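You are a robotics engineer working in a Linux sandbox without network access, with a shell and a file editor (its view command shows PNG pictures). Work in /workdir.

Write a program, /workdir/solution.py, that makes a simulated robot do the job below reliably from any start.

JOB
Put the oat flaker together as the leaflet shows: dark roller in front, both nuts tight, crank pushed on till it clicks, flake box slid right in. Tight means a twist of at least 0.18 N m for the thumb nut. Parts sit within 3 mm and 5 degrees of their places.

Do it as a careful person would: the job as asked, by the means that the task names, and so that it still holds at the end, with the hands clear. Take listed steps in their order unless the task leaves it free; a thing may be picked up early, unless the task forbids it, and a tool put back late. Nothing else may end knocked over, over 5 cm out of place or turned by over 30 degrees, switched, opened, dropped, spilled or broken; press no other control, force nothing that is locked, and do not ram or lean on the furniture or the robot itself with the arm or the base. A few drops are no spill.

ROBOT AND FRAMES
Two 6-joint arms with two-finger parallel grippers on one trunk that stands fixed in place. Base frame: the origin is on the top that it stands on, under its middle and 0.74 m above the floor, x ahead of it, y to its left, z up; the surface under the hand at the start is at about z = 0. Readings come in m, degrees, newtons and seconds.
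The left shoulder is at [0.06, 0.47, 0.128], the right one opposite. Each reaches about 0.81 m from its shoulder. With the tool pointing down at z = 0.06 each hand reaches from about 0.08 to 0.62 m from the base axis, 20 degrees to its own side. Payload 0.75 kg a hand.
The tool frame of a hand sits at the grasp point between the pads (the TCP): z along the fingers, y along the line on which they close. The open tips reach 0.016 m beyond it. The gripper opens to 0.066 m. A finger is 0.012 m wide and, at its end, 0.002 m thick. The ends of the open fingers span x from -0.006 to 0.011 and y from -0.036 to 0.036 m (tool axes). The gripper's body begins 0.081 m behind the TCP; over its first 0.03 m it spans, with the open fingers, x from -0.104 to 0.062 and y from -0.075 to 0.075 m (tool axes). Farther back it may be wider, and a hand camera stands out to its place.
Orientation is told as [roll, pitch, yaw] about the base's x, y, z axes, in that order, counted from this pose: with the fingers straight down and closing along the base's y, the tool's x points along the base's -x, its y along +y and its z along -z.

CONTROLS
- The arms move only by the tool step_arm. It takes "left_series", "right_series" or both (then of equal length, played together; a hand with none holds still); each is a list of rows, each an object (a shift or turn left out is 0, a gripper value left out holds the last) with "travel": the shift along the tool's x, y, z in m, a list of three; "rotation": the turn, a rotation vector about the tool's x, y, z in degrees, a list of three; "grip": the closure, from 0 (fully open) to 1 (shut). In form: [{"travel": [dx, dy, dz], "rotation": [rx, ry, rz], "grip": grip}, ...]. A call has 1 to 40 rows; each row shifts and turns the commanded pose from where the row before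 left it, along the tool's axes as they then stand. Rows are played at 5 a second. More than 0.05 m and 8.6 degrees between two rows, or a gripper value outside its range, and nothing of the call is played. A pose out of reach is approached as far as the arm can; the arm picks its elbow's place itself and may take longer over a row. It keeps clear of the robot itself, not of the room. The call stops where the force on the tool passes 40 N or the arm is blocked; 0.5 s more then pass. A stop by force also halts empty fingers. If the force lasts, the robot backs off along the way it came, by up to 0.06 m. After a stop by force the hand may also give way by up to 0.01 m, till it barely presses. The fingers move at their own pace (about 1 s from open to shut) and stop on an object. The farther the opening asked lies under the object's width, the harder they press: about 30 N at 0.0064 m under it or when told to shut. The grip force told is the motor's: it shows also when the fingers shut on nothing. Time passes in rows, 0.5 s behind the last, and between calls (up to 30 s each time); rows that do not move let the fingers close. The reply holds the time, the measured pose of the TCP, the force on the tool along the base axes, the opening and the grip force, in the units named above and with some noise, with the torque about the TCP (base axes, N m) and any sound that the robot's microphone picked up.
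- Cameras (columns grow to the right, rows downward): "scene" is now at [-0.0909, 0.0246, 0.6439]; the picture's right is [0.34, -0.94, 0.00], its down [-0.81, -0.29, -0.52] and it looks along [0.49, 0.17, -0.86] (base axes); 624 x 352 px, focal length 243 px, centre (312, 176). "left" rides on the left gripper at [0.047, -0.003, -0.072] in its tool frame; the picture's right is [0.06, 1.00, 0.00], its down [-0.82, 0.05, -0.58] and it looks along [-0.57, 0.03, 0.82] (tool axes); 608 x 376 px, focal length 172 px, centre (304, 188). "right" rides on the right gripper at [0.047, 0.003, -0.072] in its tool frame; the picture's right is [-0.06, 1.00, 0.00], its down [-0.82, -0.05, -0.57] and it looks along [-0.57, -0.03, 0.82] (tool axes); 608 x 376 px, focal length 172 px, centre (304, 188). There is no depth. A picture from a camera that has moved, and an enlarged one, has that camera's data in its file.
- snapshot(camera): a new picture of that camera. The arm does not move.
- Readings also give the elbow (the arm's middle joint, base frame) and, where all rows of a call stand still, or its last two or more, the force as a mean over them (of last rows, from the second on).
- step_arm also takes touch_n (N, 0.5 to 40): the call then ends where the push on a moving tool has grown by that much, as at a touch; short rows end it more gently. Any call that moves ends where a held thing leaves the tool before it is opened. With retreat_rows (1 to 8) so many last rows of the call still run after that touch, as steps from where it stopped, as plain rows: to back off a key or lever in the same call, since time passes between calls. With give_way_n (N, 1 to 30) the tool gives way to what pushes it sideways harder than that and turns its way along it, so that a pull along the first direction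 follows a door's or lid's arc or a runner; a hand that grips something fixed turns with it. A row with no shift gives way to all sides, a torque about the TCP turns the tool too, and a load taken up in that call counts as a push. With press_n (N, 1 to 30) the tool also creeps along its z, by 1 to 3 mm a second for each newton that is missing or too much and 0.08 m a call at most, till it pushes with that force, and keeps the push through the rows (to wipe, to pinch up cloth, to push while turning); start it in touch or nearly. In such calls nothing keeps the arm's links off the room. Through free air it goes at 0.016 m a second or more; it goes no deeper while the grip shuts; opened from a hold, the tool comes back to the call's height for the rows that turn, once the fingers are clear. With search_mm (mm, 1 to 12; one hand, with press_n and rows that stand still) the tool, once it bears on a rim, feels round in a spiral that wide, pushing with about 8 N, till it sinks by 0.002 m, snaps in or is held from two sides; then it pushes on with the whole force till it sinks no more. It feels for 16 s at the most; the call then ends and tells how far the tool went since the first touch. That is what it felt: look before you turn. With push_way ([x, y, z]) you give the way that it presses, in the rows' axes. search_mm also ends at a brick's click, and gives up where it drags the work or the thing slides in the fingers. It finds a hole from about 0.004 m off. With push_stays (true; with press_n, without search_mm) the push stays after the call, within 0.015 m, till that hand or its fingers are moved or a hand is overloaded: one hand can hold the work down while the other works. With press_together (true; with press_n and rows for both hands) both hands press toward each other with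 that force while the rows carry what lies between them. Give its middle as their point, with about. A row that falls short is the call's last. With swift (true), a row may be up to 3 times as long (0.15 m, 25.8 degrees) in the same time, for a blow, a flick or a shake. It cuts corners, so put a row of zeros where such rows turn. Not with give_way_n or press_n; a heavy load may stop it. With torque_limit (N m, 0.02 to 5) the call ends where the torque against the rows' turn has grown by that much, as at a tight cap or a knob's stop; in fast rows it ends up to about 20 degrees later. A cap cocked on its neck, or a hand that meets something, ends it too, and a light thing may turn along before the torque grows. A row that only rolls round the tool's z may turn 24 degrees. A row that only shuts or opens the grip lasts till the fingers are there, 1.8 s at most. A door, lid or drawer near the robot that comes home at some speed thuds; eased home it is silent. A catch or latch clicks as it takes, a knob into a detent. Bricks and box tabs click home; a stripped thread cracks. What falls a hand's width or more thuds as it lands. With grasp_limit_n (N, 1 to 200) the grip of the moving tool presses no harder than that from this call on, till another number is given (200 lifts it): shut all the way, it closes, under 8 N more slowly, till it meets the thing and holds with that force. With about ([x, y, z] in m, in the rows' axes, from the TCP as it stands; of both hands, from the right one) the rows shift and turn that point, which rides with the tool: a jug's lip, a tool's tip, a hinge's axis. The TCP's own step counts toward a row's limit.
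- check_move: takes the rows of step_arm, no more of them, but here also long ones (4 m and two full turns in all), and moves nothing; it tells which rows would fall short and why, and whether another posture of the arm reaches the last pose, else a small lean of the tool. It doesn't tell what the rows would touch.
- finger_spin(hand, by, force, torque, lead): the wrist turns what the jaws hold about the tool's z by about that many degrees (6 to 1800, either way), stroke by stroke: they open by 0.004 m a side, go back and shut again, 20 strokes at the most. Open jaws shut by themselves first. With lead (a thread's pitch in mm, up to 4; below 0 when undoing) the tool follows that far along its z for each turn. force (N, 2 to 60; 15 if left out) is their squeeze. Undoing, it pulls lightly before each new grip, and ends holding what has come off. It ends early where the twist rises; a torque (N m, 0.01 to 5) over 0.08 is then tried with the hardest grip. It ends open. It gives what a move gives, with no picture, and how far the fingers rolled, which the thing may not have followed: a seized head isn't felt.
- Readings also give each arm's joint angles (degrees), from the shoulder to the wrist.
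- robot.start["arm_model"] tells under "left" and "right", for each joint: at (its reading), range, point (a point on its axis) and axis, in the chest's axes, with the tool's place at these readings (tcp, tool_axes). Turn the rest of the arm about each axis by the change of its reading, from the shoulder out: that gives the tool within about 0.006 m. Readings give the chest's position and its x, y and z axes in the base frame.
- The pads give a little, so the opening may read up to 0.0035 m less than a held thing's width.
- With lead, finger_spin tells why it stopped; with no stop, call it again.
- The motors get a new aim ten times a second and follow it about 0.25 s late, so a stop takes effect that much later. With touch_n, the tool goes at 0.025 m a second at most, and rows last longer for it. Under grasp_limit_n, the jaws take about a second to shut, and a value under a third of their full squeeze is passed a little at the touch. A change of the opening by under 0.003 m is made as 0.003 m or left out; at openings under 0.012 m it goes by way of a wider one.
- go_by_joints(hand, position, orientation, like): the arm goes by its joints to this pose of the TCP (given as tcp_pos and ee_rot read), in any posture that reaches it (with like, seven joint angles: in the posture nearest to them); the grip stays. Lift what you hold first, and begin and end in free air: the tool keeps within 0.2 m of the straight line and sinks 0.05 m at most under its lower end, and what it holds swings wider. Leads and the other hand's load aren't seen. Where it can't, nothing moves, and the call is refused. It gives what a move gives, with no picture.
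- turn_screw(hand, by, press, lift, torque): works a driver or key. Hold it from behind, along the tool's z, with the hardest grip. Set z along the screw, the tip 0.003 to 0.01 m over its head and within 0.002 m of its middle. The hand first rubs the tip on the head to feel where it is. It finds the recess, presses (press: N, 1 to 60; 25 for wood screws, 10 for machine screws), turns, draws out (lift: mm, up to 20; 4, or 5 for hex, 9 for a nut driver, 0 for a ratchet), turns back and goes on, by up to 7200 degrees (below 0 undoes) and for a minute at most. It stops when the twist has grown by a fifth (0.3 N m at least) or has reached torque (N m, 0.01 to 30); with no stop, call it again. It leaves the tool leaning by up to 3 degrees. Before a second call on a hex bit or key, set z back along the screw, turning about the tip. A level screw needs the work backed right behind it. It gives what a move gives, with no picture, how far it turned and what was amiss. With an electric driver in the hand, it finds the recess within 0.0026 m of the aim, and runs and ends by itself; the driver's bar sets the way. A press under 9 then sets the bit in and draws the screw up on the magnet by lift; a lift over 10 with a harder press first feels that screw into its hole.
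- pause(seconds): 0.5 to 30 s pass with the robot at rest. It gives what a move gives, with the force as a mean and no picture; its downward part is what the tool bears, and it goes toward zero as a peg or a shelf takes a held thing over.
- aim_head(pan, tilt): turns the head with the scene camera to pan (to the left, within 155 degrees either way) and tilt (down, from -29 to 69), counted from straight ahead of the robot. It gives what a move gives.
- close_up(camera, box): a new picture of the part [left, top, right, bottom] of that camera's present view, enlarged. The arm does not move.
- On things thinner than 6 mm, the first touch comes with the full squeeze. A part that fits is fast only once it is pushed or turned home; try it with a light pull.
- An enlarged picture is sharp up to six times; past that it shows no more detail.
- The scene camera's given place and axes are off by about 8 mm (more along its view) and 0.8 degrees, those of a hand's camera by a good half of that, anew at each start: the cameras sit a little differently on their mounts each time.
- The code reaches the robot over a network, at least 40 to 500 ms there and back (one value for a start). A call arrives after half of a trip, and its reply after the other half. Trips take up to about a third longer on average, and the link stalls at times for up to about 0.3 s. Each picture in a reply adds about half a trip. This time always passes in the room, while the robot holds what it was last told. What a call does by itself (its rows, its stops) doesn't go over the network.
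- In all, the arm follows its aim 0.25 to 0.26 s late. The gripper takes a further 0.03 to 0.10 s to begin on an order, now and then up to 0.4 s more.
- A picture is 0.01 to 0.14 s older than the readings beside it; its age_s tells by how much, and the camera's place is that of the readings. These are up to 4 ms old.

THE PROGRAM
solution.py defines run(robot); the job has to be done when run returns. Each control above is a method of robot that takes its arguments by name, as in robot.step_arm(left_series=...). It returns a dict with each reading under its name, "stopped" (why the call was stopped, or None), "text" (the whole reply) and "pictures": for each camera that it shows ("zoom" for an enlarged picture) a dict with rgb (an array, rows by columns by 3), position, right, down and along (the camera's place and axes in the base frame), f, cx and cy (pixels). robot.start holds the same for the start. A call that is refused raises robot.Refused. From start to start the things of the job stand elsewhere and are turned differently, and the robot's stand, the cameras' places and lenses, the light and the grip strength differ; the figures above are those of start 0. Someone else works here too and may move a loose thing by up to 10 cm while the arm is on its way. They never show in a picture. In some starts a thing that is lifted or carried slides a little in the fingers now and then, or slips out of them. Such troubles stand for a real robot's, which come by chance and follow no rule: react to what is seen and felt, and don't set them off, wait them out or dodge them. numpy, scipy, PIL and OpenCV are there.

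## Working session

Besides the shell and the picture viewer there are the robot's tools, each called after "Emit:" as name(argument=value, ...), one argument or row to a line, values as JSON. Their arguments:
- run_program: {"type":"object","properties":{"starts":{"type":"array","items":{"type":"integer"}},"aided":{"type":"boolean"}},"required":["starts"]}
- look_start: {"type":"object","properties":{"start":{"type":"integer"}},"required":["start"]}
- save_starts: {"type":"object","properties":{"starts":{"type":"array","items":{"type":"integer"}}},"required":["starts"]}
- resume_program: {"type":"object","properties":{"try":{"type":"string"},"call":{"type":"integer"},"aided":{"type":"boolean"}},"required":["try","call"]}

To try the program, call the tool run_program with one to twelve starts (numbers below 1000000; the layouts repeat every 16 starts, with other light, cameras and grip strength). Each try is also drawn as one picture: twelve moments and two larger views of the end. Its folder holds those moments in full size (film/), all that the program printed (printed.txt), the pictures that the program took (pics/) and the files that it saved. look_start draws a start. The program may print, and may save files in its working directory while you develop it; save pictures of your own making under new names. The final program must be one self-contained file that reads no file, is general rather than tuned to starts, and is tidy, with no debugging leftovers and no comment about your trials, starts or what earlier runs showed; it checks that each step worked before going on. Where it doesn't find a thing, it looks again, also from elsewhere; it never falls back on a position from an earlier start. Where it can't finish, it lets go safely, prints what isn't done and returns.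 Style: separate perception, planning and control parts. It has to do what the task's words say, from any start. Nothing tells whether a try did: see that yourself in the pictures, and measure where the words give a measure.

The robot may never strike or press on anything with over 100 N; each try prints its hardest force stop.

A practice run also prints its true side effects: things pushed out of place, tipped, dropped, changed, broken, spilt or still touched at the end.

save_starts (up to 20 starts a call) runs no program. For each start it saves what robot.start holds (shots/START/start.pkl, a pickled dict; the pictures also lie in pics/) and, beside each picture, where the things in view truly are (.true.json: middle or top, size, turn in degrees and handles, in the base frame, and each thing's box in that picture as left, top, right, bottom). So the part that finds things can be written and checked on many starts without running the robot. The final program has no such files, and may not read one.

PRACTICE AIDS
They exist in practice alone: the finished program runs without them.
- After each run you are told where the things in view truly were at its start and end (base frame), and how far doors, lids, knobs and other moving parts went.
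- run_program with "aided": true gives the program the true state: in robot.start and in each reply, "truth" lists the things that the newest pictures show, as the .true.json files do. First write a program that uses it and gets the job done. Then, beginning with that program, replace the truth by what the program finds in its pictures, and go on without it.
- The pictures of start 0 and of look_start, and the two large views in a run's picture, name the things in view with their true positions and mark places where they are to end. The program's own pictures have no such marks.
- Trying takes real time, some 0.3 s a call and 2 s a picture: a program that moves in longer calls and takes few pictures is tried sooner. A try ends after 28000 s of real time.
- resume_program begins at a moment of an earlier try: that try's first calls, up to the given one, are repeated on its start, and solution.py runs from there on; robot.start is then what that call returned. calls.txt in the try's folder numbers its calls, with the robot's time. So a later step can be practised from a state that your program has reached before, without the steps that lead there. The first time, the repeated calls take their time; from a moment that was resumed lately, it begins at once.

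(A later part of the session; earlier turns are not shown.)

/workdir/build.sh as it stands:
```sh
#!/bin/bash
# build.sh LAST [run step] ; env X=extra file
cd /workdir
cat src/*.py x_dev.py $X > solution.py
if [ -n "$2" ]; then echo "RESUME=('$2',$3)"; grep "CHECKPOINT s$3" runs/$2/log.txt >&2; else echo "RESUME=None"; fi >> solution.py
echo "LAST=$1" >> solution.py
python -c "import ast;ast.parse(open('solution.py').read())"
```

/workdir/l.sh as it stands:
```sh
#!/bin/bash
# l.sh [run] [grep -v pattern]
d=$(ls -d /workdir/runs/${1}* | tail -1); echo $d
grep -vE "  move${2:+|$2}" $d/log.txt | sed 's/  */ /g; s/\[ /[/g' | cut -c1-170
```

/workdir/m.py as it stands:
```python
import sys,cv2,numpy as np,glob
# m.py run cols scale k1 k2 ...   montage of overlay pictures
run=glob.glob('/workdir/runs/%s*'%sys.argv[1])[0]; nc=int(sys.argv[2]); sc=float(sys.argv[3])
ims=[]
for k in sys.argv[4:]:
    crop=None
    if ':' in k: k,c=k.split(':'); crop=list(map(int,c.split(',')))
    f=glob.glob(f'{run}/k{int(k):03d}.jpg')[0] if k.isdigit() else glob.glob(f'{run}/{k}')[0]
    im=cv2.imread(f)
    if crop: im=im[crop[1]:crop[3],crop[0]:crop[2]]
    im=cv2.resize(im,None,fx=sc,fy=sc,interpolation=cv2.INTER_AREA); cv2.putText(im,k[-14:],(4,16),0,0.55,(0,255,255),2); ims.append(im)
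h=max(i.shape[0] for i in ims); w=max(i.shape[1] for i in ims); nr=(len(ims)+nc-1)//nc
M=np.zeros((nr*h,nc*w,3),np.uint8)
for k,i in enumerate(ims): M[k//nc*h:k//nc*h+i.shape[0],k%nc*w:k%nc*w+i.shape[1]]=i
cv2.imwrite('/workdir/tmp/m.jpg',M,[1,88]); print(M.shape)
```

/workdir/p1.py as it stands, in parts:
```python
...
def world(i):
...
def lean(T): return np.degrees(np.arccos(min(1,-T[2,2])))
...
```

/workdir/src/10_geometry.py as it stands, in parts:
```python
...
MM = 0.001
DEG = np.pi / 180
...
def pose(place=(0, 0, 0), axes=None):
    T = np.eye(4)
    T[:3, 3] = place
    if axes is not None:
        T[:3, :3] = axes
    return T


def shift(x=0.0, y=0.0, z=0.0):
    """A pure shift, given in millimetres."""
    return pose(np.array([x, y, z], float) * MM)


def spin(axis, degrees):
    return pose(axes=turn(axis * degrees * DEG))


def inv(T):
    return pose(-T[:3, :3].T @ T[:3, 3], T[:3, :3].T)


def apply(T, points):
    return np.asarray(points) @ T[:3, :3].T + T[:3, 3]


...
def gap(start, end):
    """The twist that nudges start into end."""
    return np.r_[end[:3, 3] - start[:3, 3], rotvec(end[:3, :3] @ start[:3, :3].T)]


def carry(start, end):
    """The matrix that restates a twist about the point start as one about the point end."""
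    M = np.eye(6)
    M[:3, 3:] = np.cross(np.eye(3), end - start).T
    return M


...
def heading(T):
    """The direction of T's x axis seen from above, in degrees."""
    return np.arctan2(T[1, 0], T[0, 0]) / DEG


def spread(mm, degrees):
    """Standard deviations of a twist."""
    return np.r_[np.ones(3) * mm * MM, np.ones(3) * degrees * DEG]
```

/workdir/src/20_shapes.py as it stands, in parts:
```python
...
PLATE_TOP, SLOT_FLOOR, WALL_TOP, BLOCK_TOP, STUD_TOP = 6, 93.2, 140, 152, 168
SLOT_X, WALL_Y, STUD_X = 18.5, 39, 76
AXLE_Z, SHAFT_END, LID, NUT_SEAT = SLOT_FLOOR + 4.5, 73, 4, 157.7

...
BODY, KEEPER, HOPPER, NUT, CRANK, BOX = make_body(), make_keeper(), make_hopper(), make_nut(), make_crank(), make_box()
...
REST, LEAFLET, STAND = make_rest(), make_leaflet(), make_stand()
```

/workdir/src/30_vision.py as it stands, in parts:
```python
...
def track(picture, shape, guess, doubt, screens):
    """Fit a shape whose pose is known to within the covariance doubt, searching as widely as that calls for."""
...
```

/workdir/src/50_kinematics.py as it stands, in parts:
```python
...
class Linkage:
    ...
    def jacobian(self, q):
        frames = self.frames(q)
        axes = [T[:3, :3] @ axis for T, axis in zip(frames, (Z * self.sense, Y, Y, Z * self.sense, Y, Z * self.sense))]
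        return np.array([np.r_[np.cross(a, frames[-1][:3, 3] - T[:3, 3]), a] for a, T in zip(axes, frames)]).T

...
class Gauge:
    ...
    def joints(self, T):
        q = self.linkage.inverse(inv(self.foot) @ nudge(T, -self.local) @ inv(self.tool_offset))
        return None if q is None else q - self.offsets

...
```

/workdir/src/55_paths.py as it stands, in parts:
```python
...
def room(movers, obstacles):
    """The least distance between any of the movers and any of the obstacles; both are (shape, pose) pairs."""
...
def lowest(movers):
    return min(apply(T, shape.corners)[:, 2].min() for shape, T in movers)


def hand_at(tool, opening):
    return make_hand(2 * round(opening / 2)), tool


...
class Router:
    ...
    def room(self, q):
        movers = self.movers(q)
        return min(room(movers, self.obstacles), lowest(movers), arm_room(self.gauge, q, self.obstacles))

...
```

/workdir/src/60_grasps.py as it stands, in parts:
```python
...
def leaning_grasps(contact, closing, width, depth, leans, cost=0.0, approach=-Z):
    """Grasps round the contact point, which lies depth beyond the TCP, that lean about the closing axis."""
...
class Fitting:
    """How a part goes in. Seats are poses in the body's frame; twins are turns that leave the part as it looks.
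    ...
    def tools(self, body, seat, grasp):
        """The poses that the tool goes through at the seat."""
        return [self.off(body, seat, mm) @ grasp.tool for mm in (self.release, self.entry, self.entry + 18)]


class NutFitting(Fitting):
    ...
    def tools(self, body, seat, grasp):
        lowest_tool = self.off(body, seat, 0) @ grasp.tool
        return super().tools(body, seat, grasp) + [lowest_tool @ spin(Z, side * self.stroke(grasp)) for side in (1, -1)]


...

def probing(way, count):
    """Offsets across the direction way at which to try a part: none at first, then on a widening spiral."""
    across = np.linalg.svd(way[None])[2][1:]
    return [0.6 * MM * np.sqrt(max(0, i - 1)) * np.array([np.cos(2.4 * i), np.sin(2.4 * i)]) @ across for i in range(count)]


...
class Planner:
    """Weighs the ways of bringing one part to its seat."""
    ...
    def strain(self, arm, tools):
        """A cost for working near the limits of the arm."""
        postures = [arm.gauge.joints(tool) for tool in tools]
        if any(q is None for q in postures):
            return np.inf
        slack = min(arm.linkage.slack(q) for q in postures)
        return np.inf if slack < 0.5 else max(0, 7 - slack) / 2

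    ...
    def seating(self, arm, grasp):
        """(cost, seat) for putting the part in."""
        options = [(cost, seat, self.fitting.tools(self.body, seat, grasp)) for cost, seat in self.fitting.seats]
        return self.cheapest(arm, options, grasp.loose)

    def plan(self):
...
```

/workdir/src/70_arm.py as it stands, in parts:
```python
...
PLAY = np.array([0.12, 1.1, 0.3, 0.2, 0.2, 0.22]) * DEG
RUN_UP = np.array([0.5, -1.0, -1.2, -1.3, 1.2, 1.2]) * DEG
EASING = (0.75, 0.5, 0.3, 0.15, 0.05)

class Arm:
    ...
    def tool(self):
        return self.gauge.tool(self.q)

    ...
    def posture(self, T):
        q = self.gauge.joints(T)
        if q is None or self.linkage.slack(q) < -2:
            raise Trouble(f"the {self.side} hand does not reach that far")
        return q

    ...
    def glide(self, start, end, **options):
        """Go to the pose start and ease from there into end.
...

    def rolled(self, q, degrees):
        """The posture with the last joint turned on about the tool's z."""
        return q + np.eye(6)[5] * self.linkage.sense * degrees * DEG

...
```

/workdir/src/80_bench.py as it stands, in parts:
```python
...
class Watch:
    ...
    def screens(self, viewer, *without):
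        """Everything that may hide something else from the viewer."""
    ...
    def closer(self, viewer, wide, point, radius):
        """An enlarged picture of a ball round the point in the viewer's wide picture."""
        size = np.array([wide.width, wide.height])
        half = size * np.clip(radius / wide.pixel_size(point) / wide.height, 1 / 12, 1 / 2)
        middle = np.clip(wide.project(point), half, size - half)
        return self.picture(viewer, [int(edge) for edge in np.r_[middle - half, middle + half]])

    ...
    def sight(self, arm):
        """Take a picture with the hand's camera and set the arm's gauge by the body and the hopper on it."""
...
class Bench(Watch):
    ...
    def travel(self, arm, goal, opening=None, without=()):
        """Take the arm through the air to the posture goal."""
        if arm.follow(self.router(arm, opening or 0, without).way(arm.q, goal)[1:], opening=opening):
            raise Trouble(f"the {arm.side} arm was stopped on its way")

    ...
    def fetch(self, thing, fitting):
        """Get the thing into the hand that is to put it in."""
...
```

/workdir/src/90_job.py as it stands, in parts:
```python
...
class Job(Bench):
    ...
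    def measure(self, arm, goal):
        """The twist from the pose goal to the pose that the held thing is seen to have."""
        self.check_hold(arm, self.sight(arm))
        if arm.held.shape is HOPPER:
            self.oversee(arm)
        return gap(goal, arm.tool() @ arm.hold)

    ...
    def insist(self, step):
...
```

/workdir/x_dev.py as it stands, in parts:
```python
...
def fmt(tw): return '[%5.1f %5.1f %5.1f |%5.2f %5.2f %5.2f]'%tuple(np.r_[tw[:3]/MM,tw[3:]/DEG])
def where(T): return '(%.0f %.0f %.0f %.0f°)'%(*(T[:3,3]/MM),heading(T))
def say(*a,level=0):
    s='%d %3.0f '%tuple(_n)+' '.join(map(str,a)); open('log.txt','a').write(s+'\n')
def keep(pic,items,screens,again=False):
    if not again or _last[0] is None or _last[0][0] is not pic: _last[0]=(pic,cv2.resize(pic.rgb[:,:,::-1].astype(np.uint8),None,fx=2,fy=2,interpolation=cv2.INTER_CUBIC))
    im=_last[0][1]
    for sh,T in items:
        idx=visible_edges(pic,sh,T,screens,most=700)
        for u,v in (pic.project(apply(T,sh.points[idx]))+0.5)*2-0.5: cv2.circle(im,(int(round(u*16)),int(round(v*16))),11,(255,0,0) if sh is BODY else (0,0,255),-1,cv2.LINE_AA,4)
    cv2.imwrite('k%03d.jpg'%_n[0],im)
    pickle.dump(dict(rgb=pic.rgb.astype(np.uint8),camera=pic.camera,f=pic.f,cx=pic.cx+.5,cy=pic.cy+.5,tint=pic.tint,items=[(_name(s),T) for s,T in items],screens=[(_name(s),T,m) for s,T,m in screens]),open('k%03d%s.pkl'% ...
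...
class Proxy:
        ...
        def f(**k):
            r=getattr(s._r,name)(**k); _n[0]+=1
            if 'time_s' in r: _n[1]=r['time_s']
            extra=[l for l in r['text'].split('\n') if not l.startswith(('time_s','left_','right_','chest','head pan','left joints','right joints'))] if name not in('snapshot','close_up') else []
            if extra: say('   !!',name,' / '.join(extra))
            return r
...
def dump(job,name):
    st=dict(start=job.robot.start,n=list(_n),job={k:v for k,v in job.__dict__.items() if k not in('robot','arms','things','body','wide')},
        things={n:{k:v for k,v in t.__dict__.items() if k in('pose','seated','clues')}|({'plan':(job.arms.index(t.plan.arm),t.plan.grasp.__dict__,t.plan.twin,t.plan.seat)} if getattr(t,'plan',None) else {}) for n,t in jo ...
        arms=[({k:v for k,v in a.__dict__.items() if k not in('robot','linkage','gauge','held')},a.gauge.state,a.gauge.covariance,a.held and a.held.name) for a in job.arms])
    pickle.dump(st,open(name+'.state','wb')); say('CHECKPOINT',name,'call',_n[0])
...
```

View /workdir/start0/pics/000_scene.png

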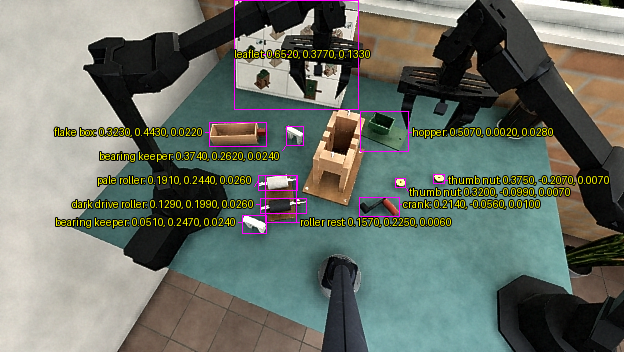

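```bash
cd /workdir; ls runs | tail -20; ls runs/029_start4 | grep -v '^k' | head -40; cat shots/4/pics/*scene*.true.json | head -c 3500; cat sv.py | head -60
```

```text
011_start4
012_start4
013_start4
014_start4
015_start4
016_start4
017_start4
018_start4
019_start4
020_start4
021_start4
022_start4
023_start4
024_start4
025_start4
026_start4
027_start4
028_start4
029_start4
030_start4
calls.txt
film
film.png
log.txt
pics
printed.txt
s21.state
s7.state
solution.py
{"time_s": 0.0, "things": [{"name": "dark drive roller", "centre": [0.196, 0.213, 0.026], "size": [0.036, 0.036, 0.129], "yaw": 149.0, "tilt": 90, "foot_top_z": [0.007, 0.045], "box": [249, 215, 285, 253]}, {"name": "pale roller", "centre": [0.266, 0.181, 0.026], "size": [0.036, 0.036, 0.112], "yaw": 149.0, "tilt": 90, "foot_top_z": [0.007, 0.045], "box": [273, 197, 304, 227]}, {"name": "bearing keeper", "centre": [0.436, 0.141, 0.024], "size": [0.016, 0.06, 0.048], "yaw": 146.0, "tilt": 0, "foot_top_z": [0.0, 0.048], "box": [312, 154, 329, 177]}, {"name": "bearing keeper", "centre": [0.441, 0.252, 0.024], "size": [0.016, 0.06, 0.048], "yaw": -124.0, "tilt": 0, "foot_top_z": [0.0, 0.048], "box": [274, 146, 293, 168]}, {"name": "hopper", "centre": [0.483, -0.176, 0.028], "size": [0.094, 0.18, 0.056], "yaw": 34.0, "tilt": 0, "foot_top_z": [0.0, 0.056], "box": [395, 159, 468, 203]}, {"name": "flake box", "centre": [0.245, 0.432, 0.022], "size": [0.058, 0.178, 0.044], "yaw": 158.0, "tilt": 0, "foot_top_z": [0.0, 0.044], "box": [170, 175, 229, 227]}, {"name": "thumb nut", "centre": [0.221, -0.276, 0.007], "size": [0.026, 0.025, 0.014], "yaw": -100.0, "tilt": 0, "foot_top_z": [0.0, 0.014], "box": [470, 273, 485, 286]}, {"name": "thumb nut", "centre": [0.327, -0.26, 0.007], "size": [0.026, 0.025, 0.014], "yaw": 83.0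, "tilt": 0, "foot_top_z": [0.0, 0.014], "box": [460, 230, 473, 241]}, {"name": "crank", "centre": [0.272, -0.161, 0.01], "size": [0.082, 0.02, 0.078], "yaw": -22.0, "tilt": 90, "foot_top_z": [-0.001, 0.02], "box": [402, 229, 447, 256]}, {"name": "roller rest", "centre": [0.232, 0.201, 0.006], "size": [0.08, 0.14, 0.012], "yaw": -121.0, "tilt": 0, "foot_top_z": [0.0, 0.012], "box": [245, 200, 308, 255]}]}from dev import *
def mosaic(i):
    w=rawpic(f'sv/{i}/pics/006_scene.png'); T=[rawpic(f'sv/{i}/pics/{k:03d}_zoom.png') for k in range(7,16)]
    rgb=np.vstack([np.hstack([t['rgb'] for t in T[3*r:3*r+3]]) for r in range(3)])
    d=dict(T[0]); d['rgb']=rgb; W=Picture(w); return W,Picture(d,tint=W.tint)
def truth(i): return json.load(open(glob.glob(f'shots/{i}/pics/*scene*.true.json')[0]))['things']
def level(T,cam):
    up=np.cross(T[:3,2],Z); C=pose(cam[:3,3])@pose(axes=turn(up))@pose(-cam[:3,3]); z=(C@T)[2,3]
    w=unit(cam[:3,2]*0.3-Z); return pose(w*z/-w[2])@C
TN={'pale roller':('pale roller',180),'dark drive roller':('dark roller',180),'roller rest':('roller rest',90),'hopper':('hopper',90),'flake box':('flake box',90),'crank':('crank',0),'bearing keeper':('first keeper',90),'thumb nut':('first nut',0)}
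def true_poses(tr):
    th=make_things(); out=[]
    for a in tr:
        if a['name'] in TN:
            n,dy=TN[a['name']]; t=th[n]; R=spin(Z,a['yaw']+dy); out.append((t,pose(a['centre'])@R@pose(-t.shape.middle)))
    return out
```

```bash
cd /workdir; ls tmp | head -100 | tr '\n' ' '; ls runs/00*/ -d; ls runs/001*/pics | head -40 | tr '\n' ' '
```

```text
a.png b.png bodies.pkl c.png d6b.pkl left.png m.jpg m0.png m1.png o1 o2 right.png src_bak1 worlds.pkl runs/002_start1/
runs/003_start9/
runs/004_start9/
runs/005_start9/
runs/006_start9/
runs/007_start0/
runs/007_start1/
runs/007_start2/
runs/007_start3/
runs/008_start10/
runs/008_start11/
runs/008_start12/
runs/008_start13/
runs/008_start14/
runs/008_start15/
runs/008_start4/
runs/008_start5/
runs/008_start6/
runs/008_start7/
runs/008_start8/
runs/008_start9/
runs/009_start4/ls: cannot access 'runs/001*/pics': No such file or directory
```

```bash
cd /workdir; ls sv/0/pics | tr '\n' ' '; ls runs/002_start1/pics | head -60 | tr '\n' ' '; ls pics | head; cat x_n5.py | head -40; cat x_i1.py | head -30
```

```text
000_left.json 000_left.png 000_right.json 000_right.png 000_scene.json 000_scene.png 004_left.json 004_left.png 005_right.json 005_right.png 006_scene.json 006_scene.png 007_zoom.json 007_zoom.png 008_zoom.json 008_zoom.png 009_zoom.json 009_zoom.png 010_zoom.json 010_zoom.png 011_zoom.json 011_zoom.png 012_zoom.json 012_zoom.png 013_zoom.json 013_zoom.png 014_zoom.json 014_zoom.png 015_zoom.json 015_zoom.png 000_left.json 000_left.png 000_right.json 000_right.png 000_scene.json 000_scene.png def extra(job):
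    thing=job.things['second nut']; fitting=NutFitting(STUD_X)
    plan=job.insist(lambda:job.fetch(thing,fitting)); arm=plan.arm; body=job.body.pose
    say('grasp',plan.grasp.tool[:3,2],where(plan.seat),fitting.stroke(plan.grasp))
    off=lambda mm: fitting.off(body,plan.seat,fitting.entry+mm)
    tool=lambda mm: off(mm)@inv(arm.hold)
    def rep(tag): say(tag,fmt(gap(off(0),arm.tool()@arm.hold)),arm.wrench,(arm.aim-arm.q)/DEG)
    job.travel(arm,arm.posture(tool(28))); job.measure(arm,off(28))
    for i in range(3):
        arm.glide(tool(22),tool(5)); e=job.measure(arm,off(5)); say('hover',fmt(e))
        if norm(e[:2])<0.7*MM: break
    dump(job,'s30')
    arm.glide(tool(14),tool(-7),free=False); rep('peck'); job.measure(arm,off(0)); rep('seen')
    dump(job,'s31')
    dq=(arm.posture(tool(-7))-arm.posture(tool(0)))/7
    for i in range(4):
        arm.send([arm.aim+dq*3]*3); rep('press')
    job.measure(arm,off(0)); rep('seen')
    for a in (-10,10,10,-10):
        arm.send([arm.rolled(arm.aim,a)]*3); rep('twist')
    job.measure(arm,off(0)); rep('seen')
    for i in range(8):
        arm.send([arm.aim-dq*5]*3); rep('pull')
    job.measure(arm,off(0)); rep('seen')
def extra(job):
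    arm=job.arms[1]; job.take_over(arm); nut=job.things['second nut']
    def go():
        if nut.pose is None: job.locate(nut)
        job.face(arm,nut.pose[:3,3],0,0,70); job.spot(arm,nut)
    job.insist(go)
    p=apply(nut.pose,[0,0,.007]); away=arm.linkage.shoulder-p
    F=pose(p)@spin(Z,np.arctan2(away[1],away[0])/DEG+60)@spin(Y,55)@spin(X,180)@shift(z=-50)
    job.travel(arm,arm.posture(F)); w=arm.picture(); z=job.closer(arm,w,p,0.02); keep(z,[(NUT,nut.pose)],[])
    p=apply(job.body.pose,np.array([-18.5,-65,97.7])*MM)
    for yaw,lean in((-110,60),(-90,20)):
        F=pose(p)@spin(Z,yaw)@spin(Y,lean)@spin(X,180)@shift(z=-50)
        job.travel(arm,arm.posture(F)); w=job.sight(arm); z=job.closer(arm,w,p,0.02); keep(z,[(DARK_ROLLER,job.things['dark roller'].pose)],[])
```

```bash
cd /workdir; python - <<'E'
import cv2,numpy as np
T=[cv2.imread(f'sv/0/pics/{k:03d}_zoom.png') for k in range(7,16)]
M=np.vstack([np.hstack(T[3*r:3*r+3]) for r in range(3)]); print(M.shape)
cv2.imwrite('tmp/m.jpg',cv2.resize(M,None,fx=0.6,fy=0.6,interpolation=cv2.INTER_AREA))
E
ls runs/030_start4; cat runs/030_start4/log.txt | tail; ls runs/003_start9/pics | tr '\n' ' '
```

```text
(1056, 1872, 3)
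calls.txt
film
film.png
k.npy
k588.jpg
k588b.pkl
log.txt
pics
printed.txt
solution.py
587 917    move right dq [ 21.64  -8.35  12.82 -20.63   9.53 -73.16] err [ 0.32  0.83 -1.05 -0.78  0.99 -0.24] F [-1.8 -8.5 -3.7]
588 917   sight body [  0.2  -0.0  -0.1 | 0.07  0.06 -0.01] 0.99 192 
588 917   sight hopper [  0.0  -0.2   0.3 | 0.04 -0.00  0.04] 0.91 573 
589 919    move right dq [ -0.33  -2.86  12.36   0.75 -10.17   0.28] err [-0.05 -0.53  0.44  0.19 -0.79  0.59] F [2.7 7.6 2.1]
000_left.json 000_left.png 000_right.json 000_right.png 000_scene.json 000_scene.png 002_scene.json 002_scene.png 003_zoom.json 003_zoom.png 004_zoom.json 004_zoom.png 005_zoom.json 005_zoom.png 006_zoom.json 006_zoom.png 007_zoom.json 007_zoom.png 008_zoom.json 008_zoom.png 009_zoom.json 009_zoom.png 011_zoom.json 011_zoom.png 012_zoom.json 012_zoom.png 013_zoom.json 013_zoom.png 014_zoom.json 014_zoom.png 015_zoom.json 015_zoom.png 016_zoom.json 016_zoom.png 
```

View /workdir/tmp/m.jpg

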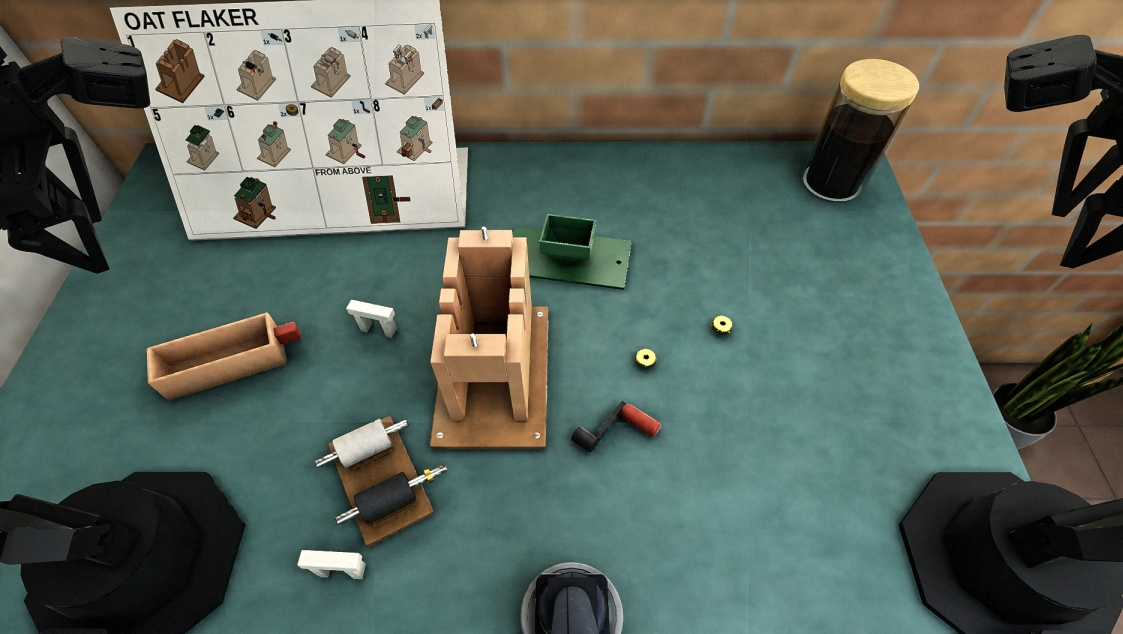

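```bash
cd /workdir; cp -r src tmp/src_bak2; python - <<'E'
import re
p='src/20_shapes.py'; s=open(p).read()
s=s.replace("AXLE_Z, SHAFT_END, LID, NUT_SEAT = SLOT_FLOOR + 4.5, 73, 4, 157.7","AXLE_Z, SHAFT_END, LID, NUT_SEAT, CRANK_SEAT, BOX_SEAT = SLOT_FLOOR + 4.5, 73, 4, 157.7, 56, -13")
open(p,'w').write(s)
p='src/60_grasps.py'; s=open(p).read()
s=s.replace('''def probing(way''','''def crank_fitting():
    leans = [side * lean for lean in range(20, 46, 5) for side in (1, -1)]
    grasps = [grasp for side in (Z, -Z) for grasp in leaning_grasps((0, -10, 0), X, 19.6, 9, leans, approach=side)]
    seats = [(abs(roll) / 10, shift(-SLOT_X, -CRANK_SEAT, AXLE_Z) @ spin(Y, half + roll))
             for half in (0, 180) for roll in (0, -20, 20)]
    return Fitting(grasps, [(0, np.eye(4))], seats, SHAFT_END - CRANK_SEAT, 0, 0.7, -Y)


def probing(way''')
s=s.replace("options = [(cost, seat, self.fitting.tools(self.body, seat, grasp)) for cost, seat in self.fitting.seats]",
"options = [(cost, seat, self.fitting.tools(self.body, seat, grasp)) for cost, seat in self.fitting.seats\n                   if (seat @ grasp.tool)[2, 2] < 0]")
open(p,'w').write(s)
p='src/70_arm.py'; s=open(p).read()
s=s.replace("EASING = ","STIFFNESS = np.array([105, 250, 250, 40, 100, 19])\nEASING = ")
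s=s.replace('''    def rolled(self''','''    def pushing(self, q, point, force):
        """The aim at which the arm, held up in the posture q, pushes on the point with the force."""
        rate = carry(self.gauge.tool(q)[:3, 3], point) @ self.linkage.jacobian(q)
        give = rate[:3].T @ force / STIFFNESS
        return q + give + np.clip(2 * give, -PLAY, PLAY)

    def rolled(self''')
open(p,'w').write(s)
E
cat > p2.py <<'E'
from p1 import *
for i in map(int,sys.argv[1:] or range(16)):
    th=world(i); B=th['body'].pose; t0=time.time(); line='body %.0f %.0f'%tuple(B[:2,3]/MM)
    th['hopper'].pose=B@shift(z=BLOCK_TOP)
    for n,x in (('first nut',-76),('second nut',76)): th[n].pose=B@shift(x,0,NUT_SEAT)
    for n in ('first keeper','second keeper','pale roller','dark roller'): th[n].pose=None
    t=th['crank']; line+=' crank %.0f %.0f %.0f up%.0f'%(*(t.pose[:2,3]/MM),heading(t.pose),t.pose[2,2])
    b=th['flake box'].pose;  line+=' box %.0f %.0f %.0f'%(*(b[:2,3]/MM),heading(b))
    for k in range(3):
        try: p=Planner(arms,t,crank_fitting(),B,[(STAND,np.eye(4))]+[(o.shape,o.pose) for o in th.values() if o is not t and o.pose is not None]).plan()
        except Trouble as e: line+=' '+str(e); break
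        line+=' | %s%.1f/%d'%(p.arm.side[0],p.cost,lean(t.pose@p.twin@p.grasp.tool))
        if p.spot is None:
            T=p.seat@p.grasp.tool; line+=' x%s z%s'%(T[:3,0].round(1),T[:3,2].round(1)); break
        t.pose=p.spot
    print(i,'%.0fs'%(time.time()-t0),line)
E
python p2.py
```

```text
0 1s body 320 100 crank 211 -7 -37 up1 box 318 457 112 no hand can take the crank
1 0s body 368 98 crank 115 68 13 up1 box 312 458 -31 no hand can put in the crank
2 0s body 321 99 crank 227 -32 -30 up1 box 356 496 78 no hand can take the crank
3 1s body 272 -50 crank 65 -156 17 up1 box 150 297 35 no hand can put in the crank
4 1s body 321 -0 crank 258 -113 -22 up1 box 240 419 -110 no hand can take the crank
5 0s body 320 99 crank 73 48 23 up1 box 305 475 163 no hand can put in the crank
6 0s body 370 49 crank 110 27 8 up1 box 306 482 -90 no hand can put in the crank
7 1s body 369 49 crank 306 -106 21 up1 box 280 437 -117 no hand can put in the crank
8 1s body 323 50 crank 119 -70 28 up1 box 252 450 -148 no hand can put in the crank
9 1s body 272 -49 crank 49 -207 27 up1 box 330 331 104 no hand can put in the crank
10 1s body 369 -49 crank 98 -110 37 up1 box 264 346 -37 no hand can put in the crank
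11 1s body 321 1 crank 188 -160 -15 up1 box 360 342 166 no hand can put in the crank
12 1s body 319 49 crank 130 -30 -21 up1 box 357 342 -96 no hand can put in the crank
13 1s body 369 49 crank 297 -103 -0 up1 box 343 404 -34 no hand can put in the crank
14 1s body 371 50 crank 133 -12 -27 up1 box 421 307 -94 no hand can put in the crank
15 1s body 272 99 crank 214 -9 -31 up1 box 308 473 102 no hand can take the crank
```

```bash
cd /workdir; cat > p3.py <<'E'
from p1 import *
i=int(sys.argv[1])
th=world(i); B=th['body'].pose
th['hopper'].pose=B@shift(z=BLOCK_TOP)
for n,x in (('first nut',-76),('second nut',76)): th[n].pose=B@shift(x,0,NUT_SEAT)
for n in ('first keeper','second keeper','pale roller','dark roller'): th[n].pose=None
t=th['crank']; f=crank_fitting(); obs=[(STAND,np.eye(4))]+[(o.shape,o.pose) for o in th.values() if o is not t and o.pose is not None]
P=Planner(arms,t,f,B,obs); print(len(P.grasps),len(f.grasps))
arm=arms[1]
for g in f.grasps:
    if g.tool[2,2]>0: continue
    s='x%s z%s self %.1f'%(g.tool[:3,0].round(1),g.tool[:3,2].round(1),room([hand_at(g.tool,g.wide)],[(CRANK,np.eye(4))])/MM)
    T=t.pose@g.tool; s+=' take %.1f low %.1f room %.1f'%(P.strain(arm,[T]),lowest([hand_at(T,g.wide)])/MM,room([hand_at(T,g.wide)],obs)/MM)
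    T=B@f.seats[0][1]@g.tool; s+=' put %.1f room %.1f'%(P.strain(arm,[T]),room([hand_at(T,g.loose)],obs)/MM)
    print(s)
E
python p3.py 4
```

```text
24 48
x[0.  0.9 0.3] z[ 0.   0.3 -0.9] self -0.7 take 0.4 low 2.4 room 28.9 put 0.0 room 5.0
x[ 0.   0.9 -0.3] z[ 0.  -0.3 -0.9] self 6.2 take inf low 1.9 room -11.3 put 0.0 room -14.4
x[0.  0.9 0.4] z[ 0.   0.4 -0.9] self -1.9 take inf low 2.2 room 28.9 put 0.0 room 10.8
x[ 0.   0.9 -0.4] z[ 0.  -0.4 -0.9] self 5.6 take inf low 1.7 room -21.5 put 0.0 room -14.2
x[0.  0.9 0.5] z[ 0.   0.5 -0.9] self -3.1 take inf low 2.2 room 27.2 put 0.0 room 9.9
x[ 0.   0.9 -0.5] z[ 0.  -0.5 -0.9] self 5.5 take inf low 1.6 room -26.3 put 0.0 room -14.6
x[0.  0.8 0.6] z[ 0.   0.6 -0.8] self -3.7 take inf low 2.1 room 27.3 put 0.0 room 9.0
x[ 0.   0.8 -0.6] z[ 0.  -0.6 -0.8] self 5.2 take inf low 1.5 room -33.2 put 1.9 room -17.5
x[0.  0.8 0.6] z[ 0.   0.6 -0.8] self -3.7 take inf low 2.2 room 27.0 put 0.0 room 9.2
x[ 0.   0.8 -0.6] z[ 0.  -0.6 -0.8] self 5.0 take inf low 1.4 room -31.9 put inf room -24.9
x[0.  0.7 0.7] z[ 0.   0.7 -0.7] self -4.3 take inf low 0.4 room 25.7 put 0.0 room 10.1
x[ 0.   0.7 -0.7] z[ 0.  -0.7 -0.7] self 4.9 take inf low 1.5 room -30.2 put inf room -24.5
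x[ 0.  -0.9  0.3] z[ 0.  -0.3 -0.9] self 4.7 take 0.0 low 2.4 room -30.0 put 0.0 room -14.8
x[ 0.  -0.9 -0.3] z[ 0.   0.3 -0.9] self 0.3 take 0.0 low 1.9 room -0.7 put 0.0 room 9.9
x[ 0.  -0.9  0.4] z[ 0.  -0.4 -0.9] self 4.8 take 0.0 low 2.2 room -32.2 put 0.0 room -19.7
x[ 0.  -0.9 -0.4] z[ 0.   0.4 -0.9] self -0.8 take inf low 1.7 room 6.8 put 0.0 room 12.2
x[ 0.  -0.9  0.5] z[ 0.  -0.5 -0.9] self 4.5 take 0.0 low 2.2 room -33.3 put 0.0 room -22.5
x[ 0.  -0.9 -0.5] z[ 0.   0.5 -0.9] self -1.9 take inf low 1.6 room 13.1 put 0.0 room 11.6
x[ 0.  -0.8  0.6] z[ 0.  -0.6 -0.8] self 4.3 take 0.0 low 2.1 room -29.1 put 2.6 room -24.3
x[ 0.  -0.8 -0.6] z[ 0.   0.6 -0.8] self -3.1 take inf low 1.5 room 20.0 put 0.0 room 10.9
x[ 0.  -0.8  0.6] z[ 0.  -0.6 -0.8] self 4.1 take 0.0 low 2.2 room -29.1 put inf room -24.9
x[ 0.  -0.8 -0.6] z[ 0.   0.6 -0.8] self -3.7 take inf low 1.4 room 28.8 put 0.0 room 10.0
x[ 0.  -0.7  0.7] z[ 0.  -0.7 -0.7] self 4.0 take 0.0 low 0.4 room -24.4 put inf room -17.5
x[ 0.  -0.7 -0.7] z[ 0.   0.7 -0.7] self -3.7 take inf low 1.5 room 27.9 put 0.0 room 10.1
```

```bash
cd /workdir; sed -i 's/leaning_grasps((0, -10, 0), X, 19.6, 9, leans/leaning_grasps((0, -6.5, 0), X, 19.6, 10, leans/; s/for lean in range(20, 46, 5) for side/for lean in range(10, 36, 5) for side/' src/60_grasps.py
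python - <<'E'
s=open('/workdir/p3.py').read()
s=s.replace("if g.tool[2,2]>0: continue","if g.tool[2,2]>0 or g.tool[1,2]<0: continue")
s=s.replace("    T=B@f.seats","    q=arm.gauge.joints(T); s+=' q%s'%(None if q is None else (q/DEG).round())\n    T=B@f.seats")
s=s.replace("    print(s)","    q=arm.gauge.joints(T); s+=' q%s'%(None if q is None else (q/DEG).round())\n    print(s)")
s+="print(arm.linkage.limits/DEG)\n"
open('/workdir/p3.py','w').write(s)
E
python p3.py 4; python p2.py
```

```text
38 48
x[0.  1.  0.2] z[ 0.   0.2 -1. ] self 3.9 take 1.7 low 3.8 room 20.4 q[ 60.  14. 115.   1.  41. 171.] put 0.0 room -8.0 q[ 57.  19.  88.   6.  65. 144.]
x[0.  1.  0.3] z[ 0.   0.3 -1. ] self 3.1 take 0.8 low 3.5 room 24.8 q[ 60.  12. 120.   3.  34. 170.] put 0.0 room -2.3 q[ 55.  17.  93.  10.  59. 141.]
x[0.  0.9 0.3] z[ 0.   0.3 -0.9] self 2.3 take 0.2 low 3.3 room 26.5 q[ 59.  10. 124.   6.  27. 167.] put 0.0 room 4.5 q[ 54.  14.  97.  15.  53. 136.]
x[0.  0.9 0.4] z[ 0.   0.4 -0.9] self 1.0 take inf low 3.1 room 25.9 q[ 59.   9. 128.  10.  19. 162.] put 0.0 room 7.6 q[ 52.  13. 101.  20.  48. 131.]
x[0.  0.9 0.5] z[ 0.   0.5 -0.9] self -0.5 take inf low 3.0 room 26.0 q[ 58.   8. 132.  22.  12. 150.] put 0.0 room 6.8 q[ 51.  11. 105.  28.  43. 124.]
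x[0.  0.8 0.6] z[ 0.   0.6 -0.8] self -1.9 take inf low 3.0 room 24.3 q[ 58.   7. 135.  62.   6. 110.] put 0.0 room 7.1 q[ 49.  10. 109.  36.  39. 115.]
x[ 0.  -1.  -0.2] z[ 0.   0.2 -1. ] self 5.0 take 0.0 low 3.6 room -17.0 q[ 60.  15. 114.   1.  42.  -8.] put 0.0 room 0.2 q[ 57.  20.  86.   6.  65. -35.]
x[ 0.  -1.  -0.3] z[ 0.   0.3 -1. ] self 4.2 take 0.0 low 3.2 room -10.2 q[ 60.  12. 118.   3.  35. -10.] put 0.0 room 3.6 q[ 56.  17.  91.  10.  59. -38.]
x[ 0.  -0.9 -0.3] z[ 0.   0.3 -0.9] self 3.5 take 0.0 low 2.9 room -1.9 q[ 60.  11. 122.   5.  27. -13.] put 0.0 room 8.0 q[ 54.  15.  95.  14.  54. -43.]
x[ 0.  -0.9 -0.4] z[ 0.   0.4 -0.9] self 2.3 take inf low 2.6 room 3.7 q[ 59.   9. 126.  10.  20. -17.] put 0.0 room 9.1 q[ 53.  13. 100.  20.  48. -48.]
x[ 0.  -0.9 -0.5] z[ 0.   0.5 -0.9] self 0.9 take inf low 2.4 room 12.5 q[ 59.   8. 130.  19.  13. -27.] put 0.0 room 8.5 q[ 52.  12. 104.  27.  44. -55.]
x[ 0.  -0.8 -0.6] z[ 0.   0.6 -0.8] self -0.5 take inf low 2.3 room 19.0 q[ 58.   7. 134.  52.   7. -60.] put 0.0 room 7.8 q[ 50.  10. 107.  35.  39. -63.]
[[-175.  175.]
 [-104.   70.]
 [   2.  178.]
 [-175.  175.]
 [-105.  126.]
 [-175.  175.]]
0 1s body 320 100 crank 211 -7 -37 up1 box 318 457 112 | r3.8/19 x[0.  0.9 0.3] z[ 0.   0.3 -0.9]
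1 1s body 368 98 crank 115 68 13 up1 box 312 458 -31 | r2.6/24 x[ 0.  -0.9 -0.4] z[ 0.   0.4 -0.9]
2 1s body 321 99 crank 227 -32 -30 up1 box 356 496 78 | r3.1/19 x[ 0.  -0.9 -0.3] z[ 0.   0.3 -0.9]
3 1s body 272 -50 crank 65 -156 17 up1 box 150 297 35 | r3.7/20 x[ 0.  -0.9 -0.3] z[ 0.   0.3 -0.9]
4 1s body 321 -0 crank 258 -113 -22 up1 box 240 419 -110 | r4.2/19 x[0.  0.9 0.3] z[ 0.   0.3 -0.9]
5 3s body 320 99 crank 73 48 23 up1 box 305 475 163 | l21.0/30 | r2.7/20 x[ 0.  -0.9 -0.3] z[ 0.   0.3 -0.9]
6 1s body 370 49 crank 110 27 8 up1 box 306 482 -90 | r2.6/24 x[ 0.  -0.9 -0.4] z[ 0.   0.4 -0.9]
7 1s body 369 49 crank 306 -106 21 up1 box 280 437 -117 | r2.6/25 x[ 0.  -0.9 -0.4] z[ 0.   0.4 -0.9]
8 1s body 323 50 crank 119 -70 28 up1 box 252 450 -148 | r2.6/25 x[ 0.  -0.9 -0.4] z[ 0.   0.4 -0.9]
9 1s body 272 -49 crank 49 -207 27 up1 box 330 331 104 | r2.8/20 x[ 0.  -0.9 -0.3] z[ 0.   0.3 -0.9]
10 1s body 369 -49 crank 98 -110 37 up1 box 264 346 -37 | r2.6/26 x[ 0.  -0.9 -0.4] z[ 0.   0.4 -0.9]
11 1s body 321 1 crank 188 -160 -15 up1 box 360 342 166 | r3.8/15 x[ 0.  -1.  -0.3] z[ 0.   0.3 -1. ]
12 1s body 319 49 crank 130 -30 -21 up1 box 357 342 -96 | r2.7/20 x[ 0.  -0.9 -0.3] z[ 0.   0.3 -0.9]
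13 1s body 369 49 crank 297 -103 -0 up1 box 343 404 -34 | r2.6/25 x[ 0.  -0.9 -0.4] z[ 0.   0.4 -0.9]
14 1s body 371 50 crank 133 -12 -27 up1 box 421 307 -94 | r2.6/25 x[ 0.  -0.9 -0.4] z[ 0.   0.4 -0.9]
15 1s body 272 99 crank 214 -9 -31 up1 box 308 473 102 | r3.8/20 x[0.  0.9 0.3] z[ 0.   0.3 -0.9]
```

```bash
cd /workdir; cat > x_c1.py <<'E'
def extra(job):
    thing=job.things['crank']; fitting=crank_fitting(); roller=job.things['dark roller']
    plan=job.insist(lambda:job.fetch(thing,fitting)); arm=plan.arm; body=job.body.pose
    say('grasp',plan.grasp.tool[:3,0],plan.grasp.tool[:3,2],where(plan.seat))
    off=lambda mm: fitting.off(body,plan.seat,fitting.entry+mm)
    tool=lambda mm: off(mm)@inv(arm.hold)
    def rep(tag): say(tag,fmt(gap(off(0),arm.tool()@arm.hold)),arm.wrench,(arm.aim-arm.q)/DEG)
    job.travel(arm,arm.posture(tool(24))); job.measure(arm,off(24))
    def see():
        pic=job.sight(arm); p=apply(body,np.array([-SLOT_X,-66,AXLE_Z])*MM)
        scr=job.screens(arm,roller); doubt=np.diag((spread(1,1)*[1,1.5,.3,.2,.1,1])**2)
        f=track(pic,roller.shape,roller.pose,doubt,scr); say('roller',fmt(gap(roller.pose,f.pose)),(apply(f.pose@inv(roller.pose),p)-p)/MM,f.support,f.count)
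        z=job.closer(arm,pic,p,0.03)
        f=track(z,roller.shape,roller.pose,doubt,scr); say('roller z',fmt(gap(roller.pose,f.pose)),(apply(f.pose@inv(roller.pose),p)-p)/MM,f.support,f.count)
        keep(z,[(roller.shape,f.pose),(CRANK,arm.tool()@arm.hold)],scr)
    see()
    thing.plan=plan; dump(job,'s40')
    for i in range(3):
        arm.glide(tool(22),tool(5)); e=job.measure(arm,off(5)); say('hover',fmt(e))
        if np.hypot(e[0],e[2])<0.7*MM: break
    see()
    dump(job,'s41')
    arm.glide(tool(14),tool(-12),free=False); rep('peck'); job.measure(arm,off(0)); rep('seen'); see()
    dump(job,'s42')
E
X=x_c1.py ./build.sh 7 029_start4 7
```

```text
585 912 CHECKPOINT s7 call 585
```

Emit:
resume_program(
  try="029_start4",
  call=585,
)

```text
start 4: the program ran to its end; ended at 979 s after 28 calls; force stops 0; side effects: none; picture: runs/031_start4/film.png
truly, at the start (base frame, m): dark drive roller middle [0.196, 0.213, 0.026], turned 149.0 degrees; pale roller middle [0.266, 0.181, 0.026], turned 149.0 degrees; bearing keeper middle [0.436, 0.141, 0.024], turned 146.0 degrees; bearing keeper middle [0.441, 0.252, 0.024], turned -124.0 degrees; hopper middle [0.483, -0.176, 0.028], turned 34.0 degrees; flake box middle [0.245, 0.432, 0.022], turned 158.0 degrees; thumb nut middle [0.221, -0.276, 0.007], turned -100.0 degrees; thumb nut middle [0.327, -0.26, 0.007], turned 83.0 degrees; crank middle [0.272, -0.161, 0.01], turned -22.0 degrees; roller rest middle [0.232, 0.201, 0.006], turned -121.0 degrees
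truly, at the end (base frame, m): dark drive roller middle [0.301, -0.01, 0.098], turned -180.0 degrees; pale roller middle [0.339, -0.001, 0.098], turned -180.0 degrees; bearing keeper middle [0.321, 0.04, 0.128], turned 90.0 degrees; bearing keeper middle [0.32, -0.041, 0.128], turned 90.0 degrees; hopper middle [0.32, 0.0, 0.18], turned -90.0 degrees; flake box middle [0.245, 0.432, 0.022], turned 158.0 degrees; thumb nut middle [0.244, 0.0, 0.164], turned -114.0 degrees; thumb nut middle [0.396, 0.0, 0.164], turned -31.0 degrees; crank middle [0.272, -0.161, 0.01], turned -22.0 degrees; roller rest middle [0.232, 0.201, 0.006], turned -121.0 degrees
tion.py", line 1518, in spot
    raise Trouble(f"the {thing.name} is no longer where it was")
<run_path>.Trouble: the crank is no longer where it was
```

```bash
cd /workdir; ./l.sh 031 | head -40; ls runs/031_start4
```

```text
/workdir/runs/031_start4
587 912 PLAN crank right 5.2 direct
589 919 spot crank [1.6 0.5 0.2 |-0.08 0.02 -0.50] 0.35 0.96 167
589 919 TROUBLE the crank is no longer where it was
593 925 search crank [0.71] (248 -115 10 -22°)
593 925 PLAN crank right 5.2 direct
595 934 spot crank [1.5 0.4 0.2 | 0.14 -0.05 0.44] 0.35 0.97 158
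595 934 TROUBLE the crank is no longer where it was
599 940 search crank [0.7] (248 -115 10 -22°)
599 940 PLAN crank right 5.1 direct
601 949 spot crank [1.3 0.2 -0.1 | 0.11 -0.03 0.42] 0.37 1.00 192
601 949 TROUBLE the crank is no longer where it was
605 955 search crank [0.71] (248 -115 10 -22°)
605 955 PLAN crank right 5.2 direct
607 964 spot crank [1.5 0.4 0.2 | 0.05 -0.02 -0.07] 0.36 0.99 159
607 964 TROUBLE the crank is no longer where it was
611 970 search crank [0.7] (248 -115 10 -22°)
611 970 PLAN crank right 5.0 direct
613 979 spot crank [1.2 0.3 -0.3 | 0.12 -0.02 0.66] 0.35 0.97 187
613 979 TROUBLE the crank is no longer where it was
613 979 Traceback (most recent call last):
 File "solution.py", line 1909, in run
 if 'extra' in globals(): extra(job)
 ~~~~~^^^^^
 File "solution.py", line 1914, in extra
 plan=job.insist(lambda:job.fetch(thing,fitting)); arm=plan.arm; body=job.body.pose
 File "solution.py", line 1833, in insist
 return step()
 File "solution.py", line 1914, in <lambda>
 plan=job.insist(lambda:job.fetch(thing,fitting)); arm=plan.arm; body=job.body.pose
 ~~~~~~~~~^^^^^^^^^^^^^^^
 File "solution.py", line 1668, in fetch
 self.pick(thing, plan)
 ~~~~~~~~~^^^^^^^^^^^^^
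 File "solution.py", line 1624, in pick
 self.spot(arm, thing)
 ~~~~~~~~~^^^^^^^^^^^^
 File "solution.py", line 1518, in spot
 raise Trouble(f"the {thing.name} is no longer where it was")
<run_path>.Trouble: the crank is no longer where it was
calls.txt
film
film.png
k589.jpg
k589b.pkl
k595.jpg
k595b.pkl
k601.jpg
k601b.pkl
k607.jpg
k607b.pkl
k613.jpg
k613b.pkl
log.txt
pics
printed.txt
solution.py
```

```bash
cd /workdir; python m.py 031 1 0.8 589
```

```text
(602, 973, 3)
```

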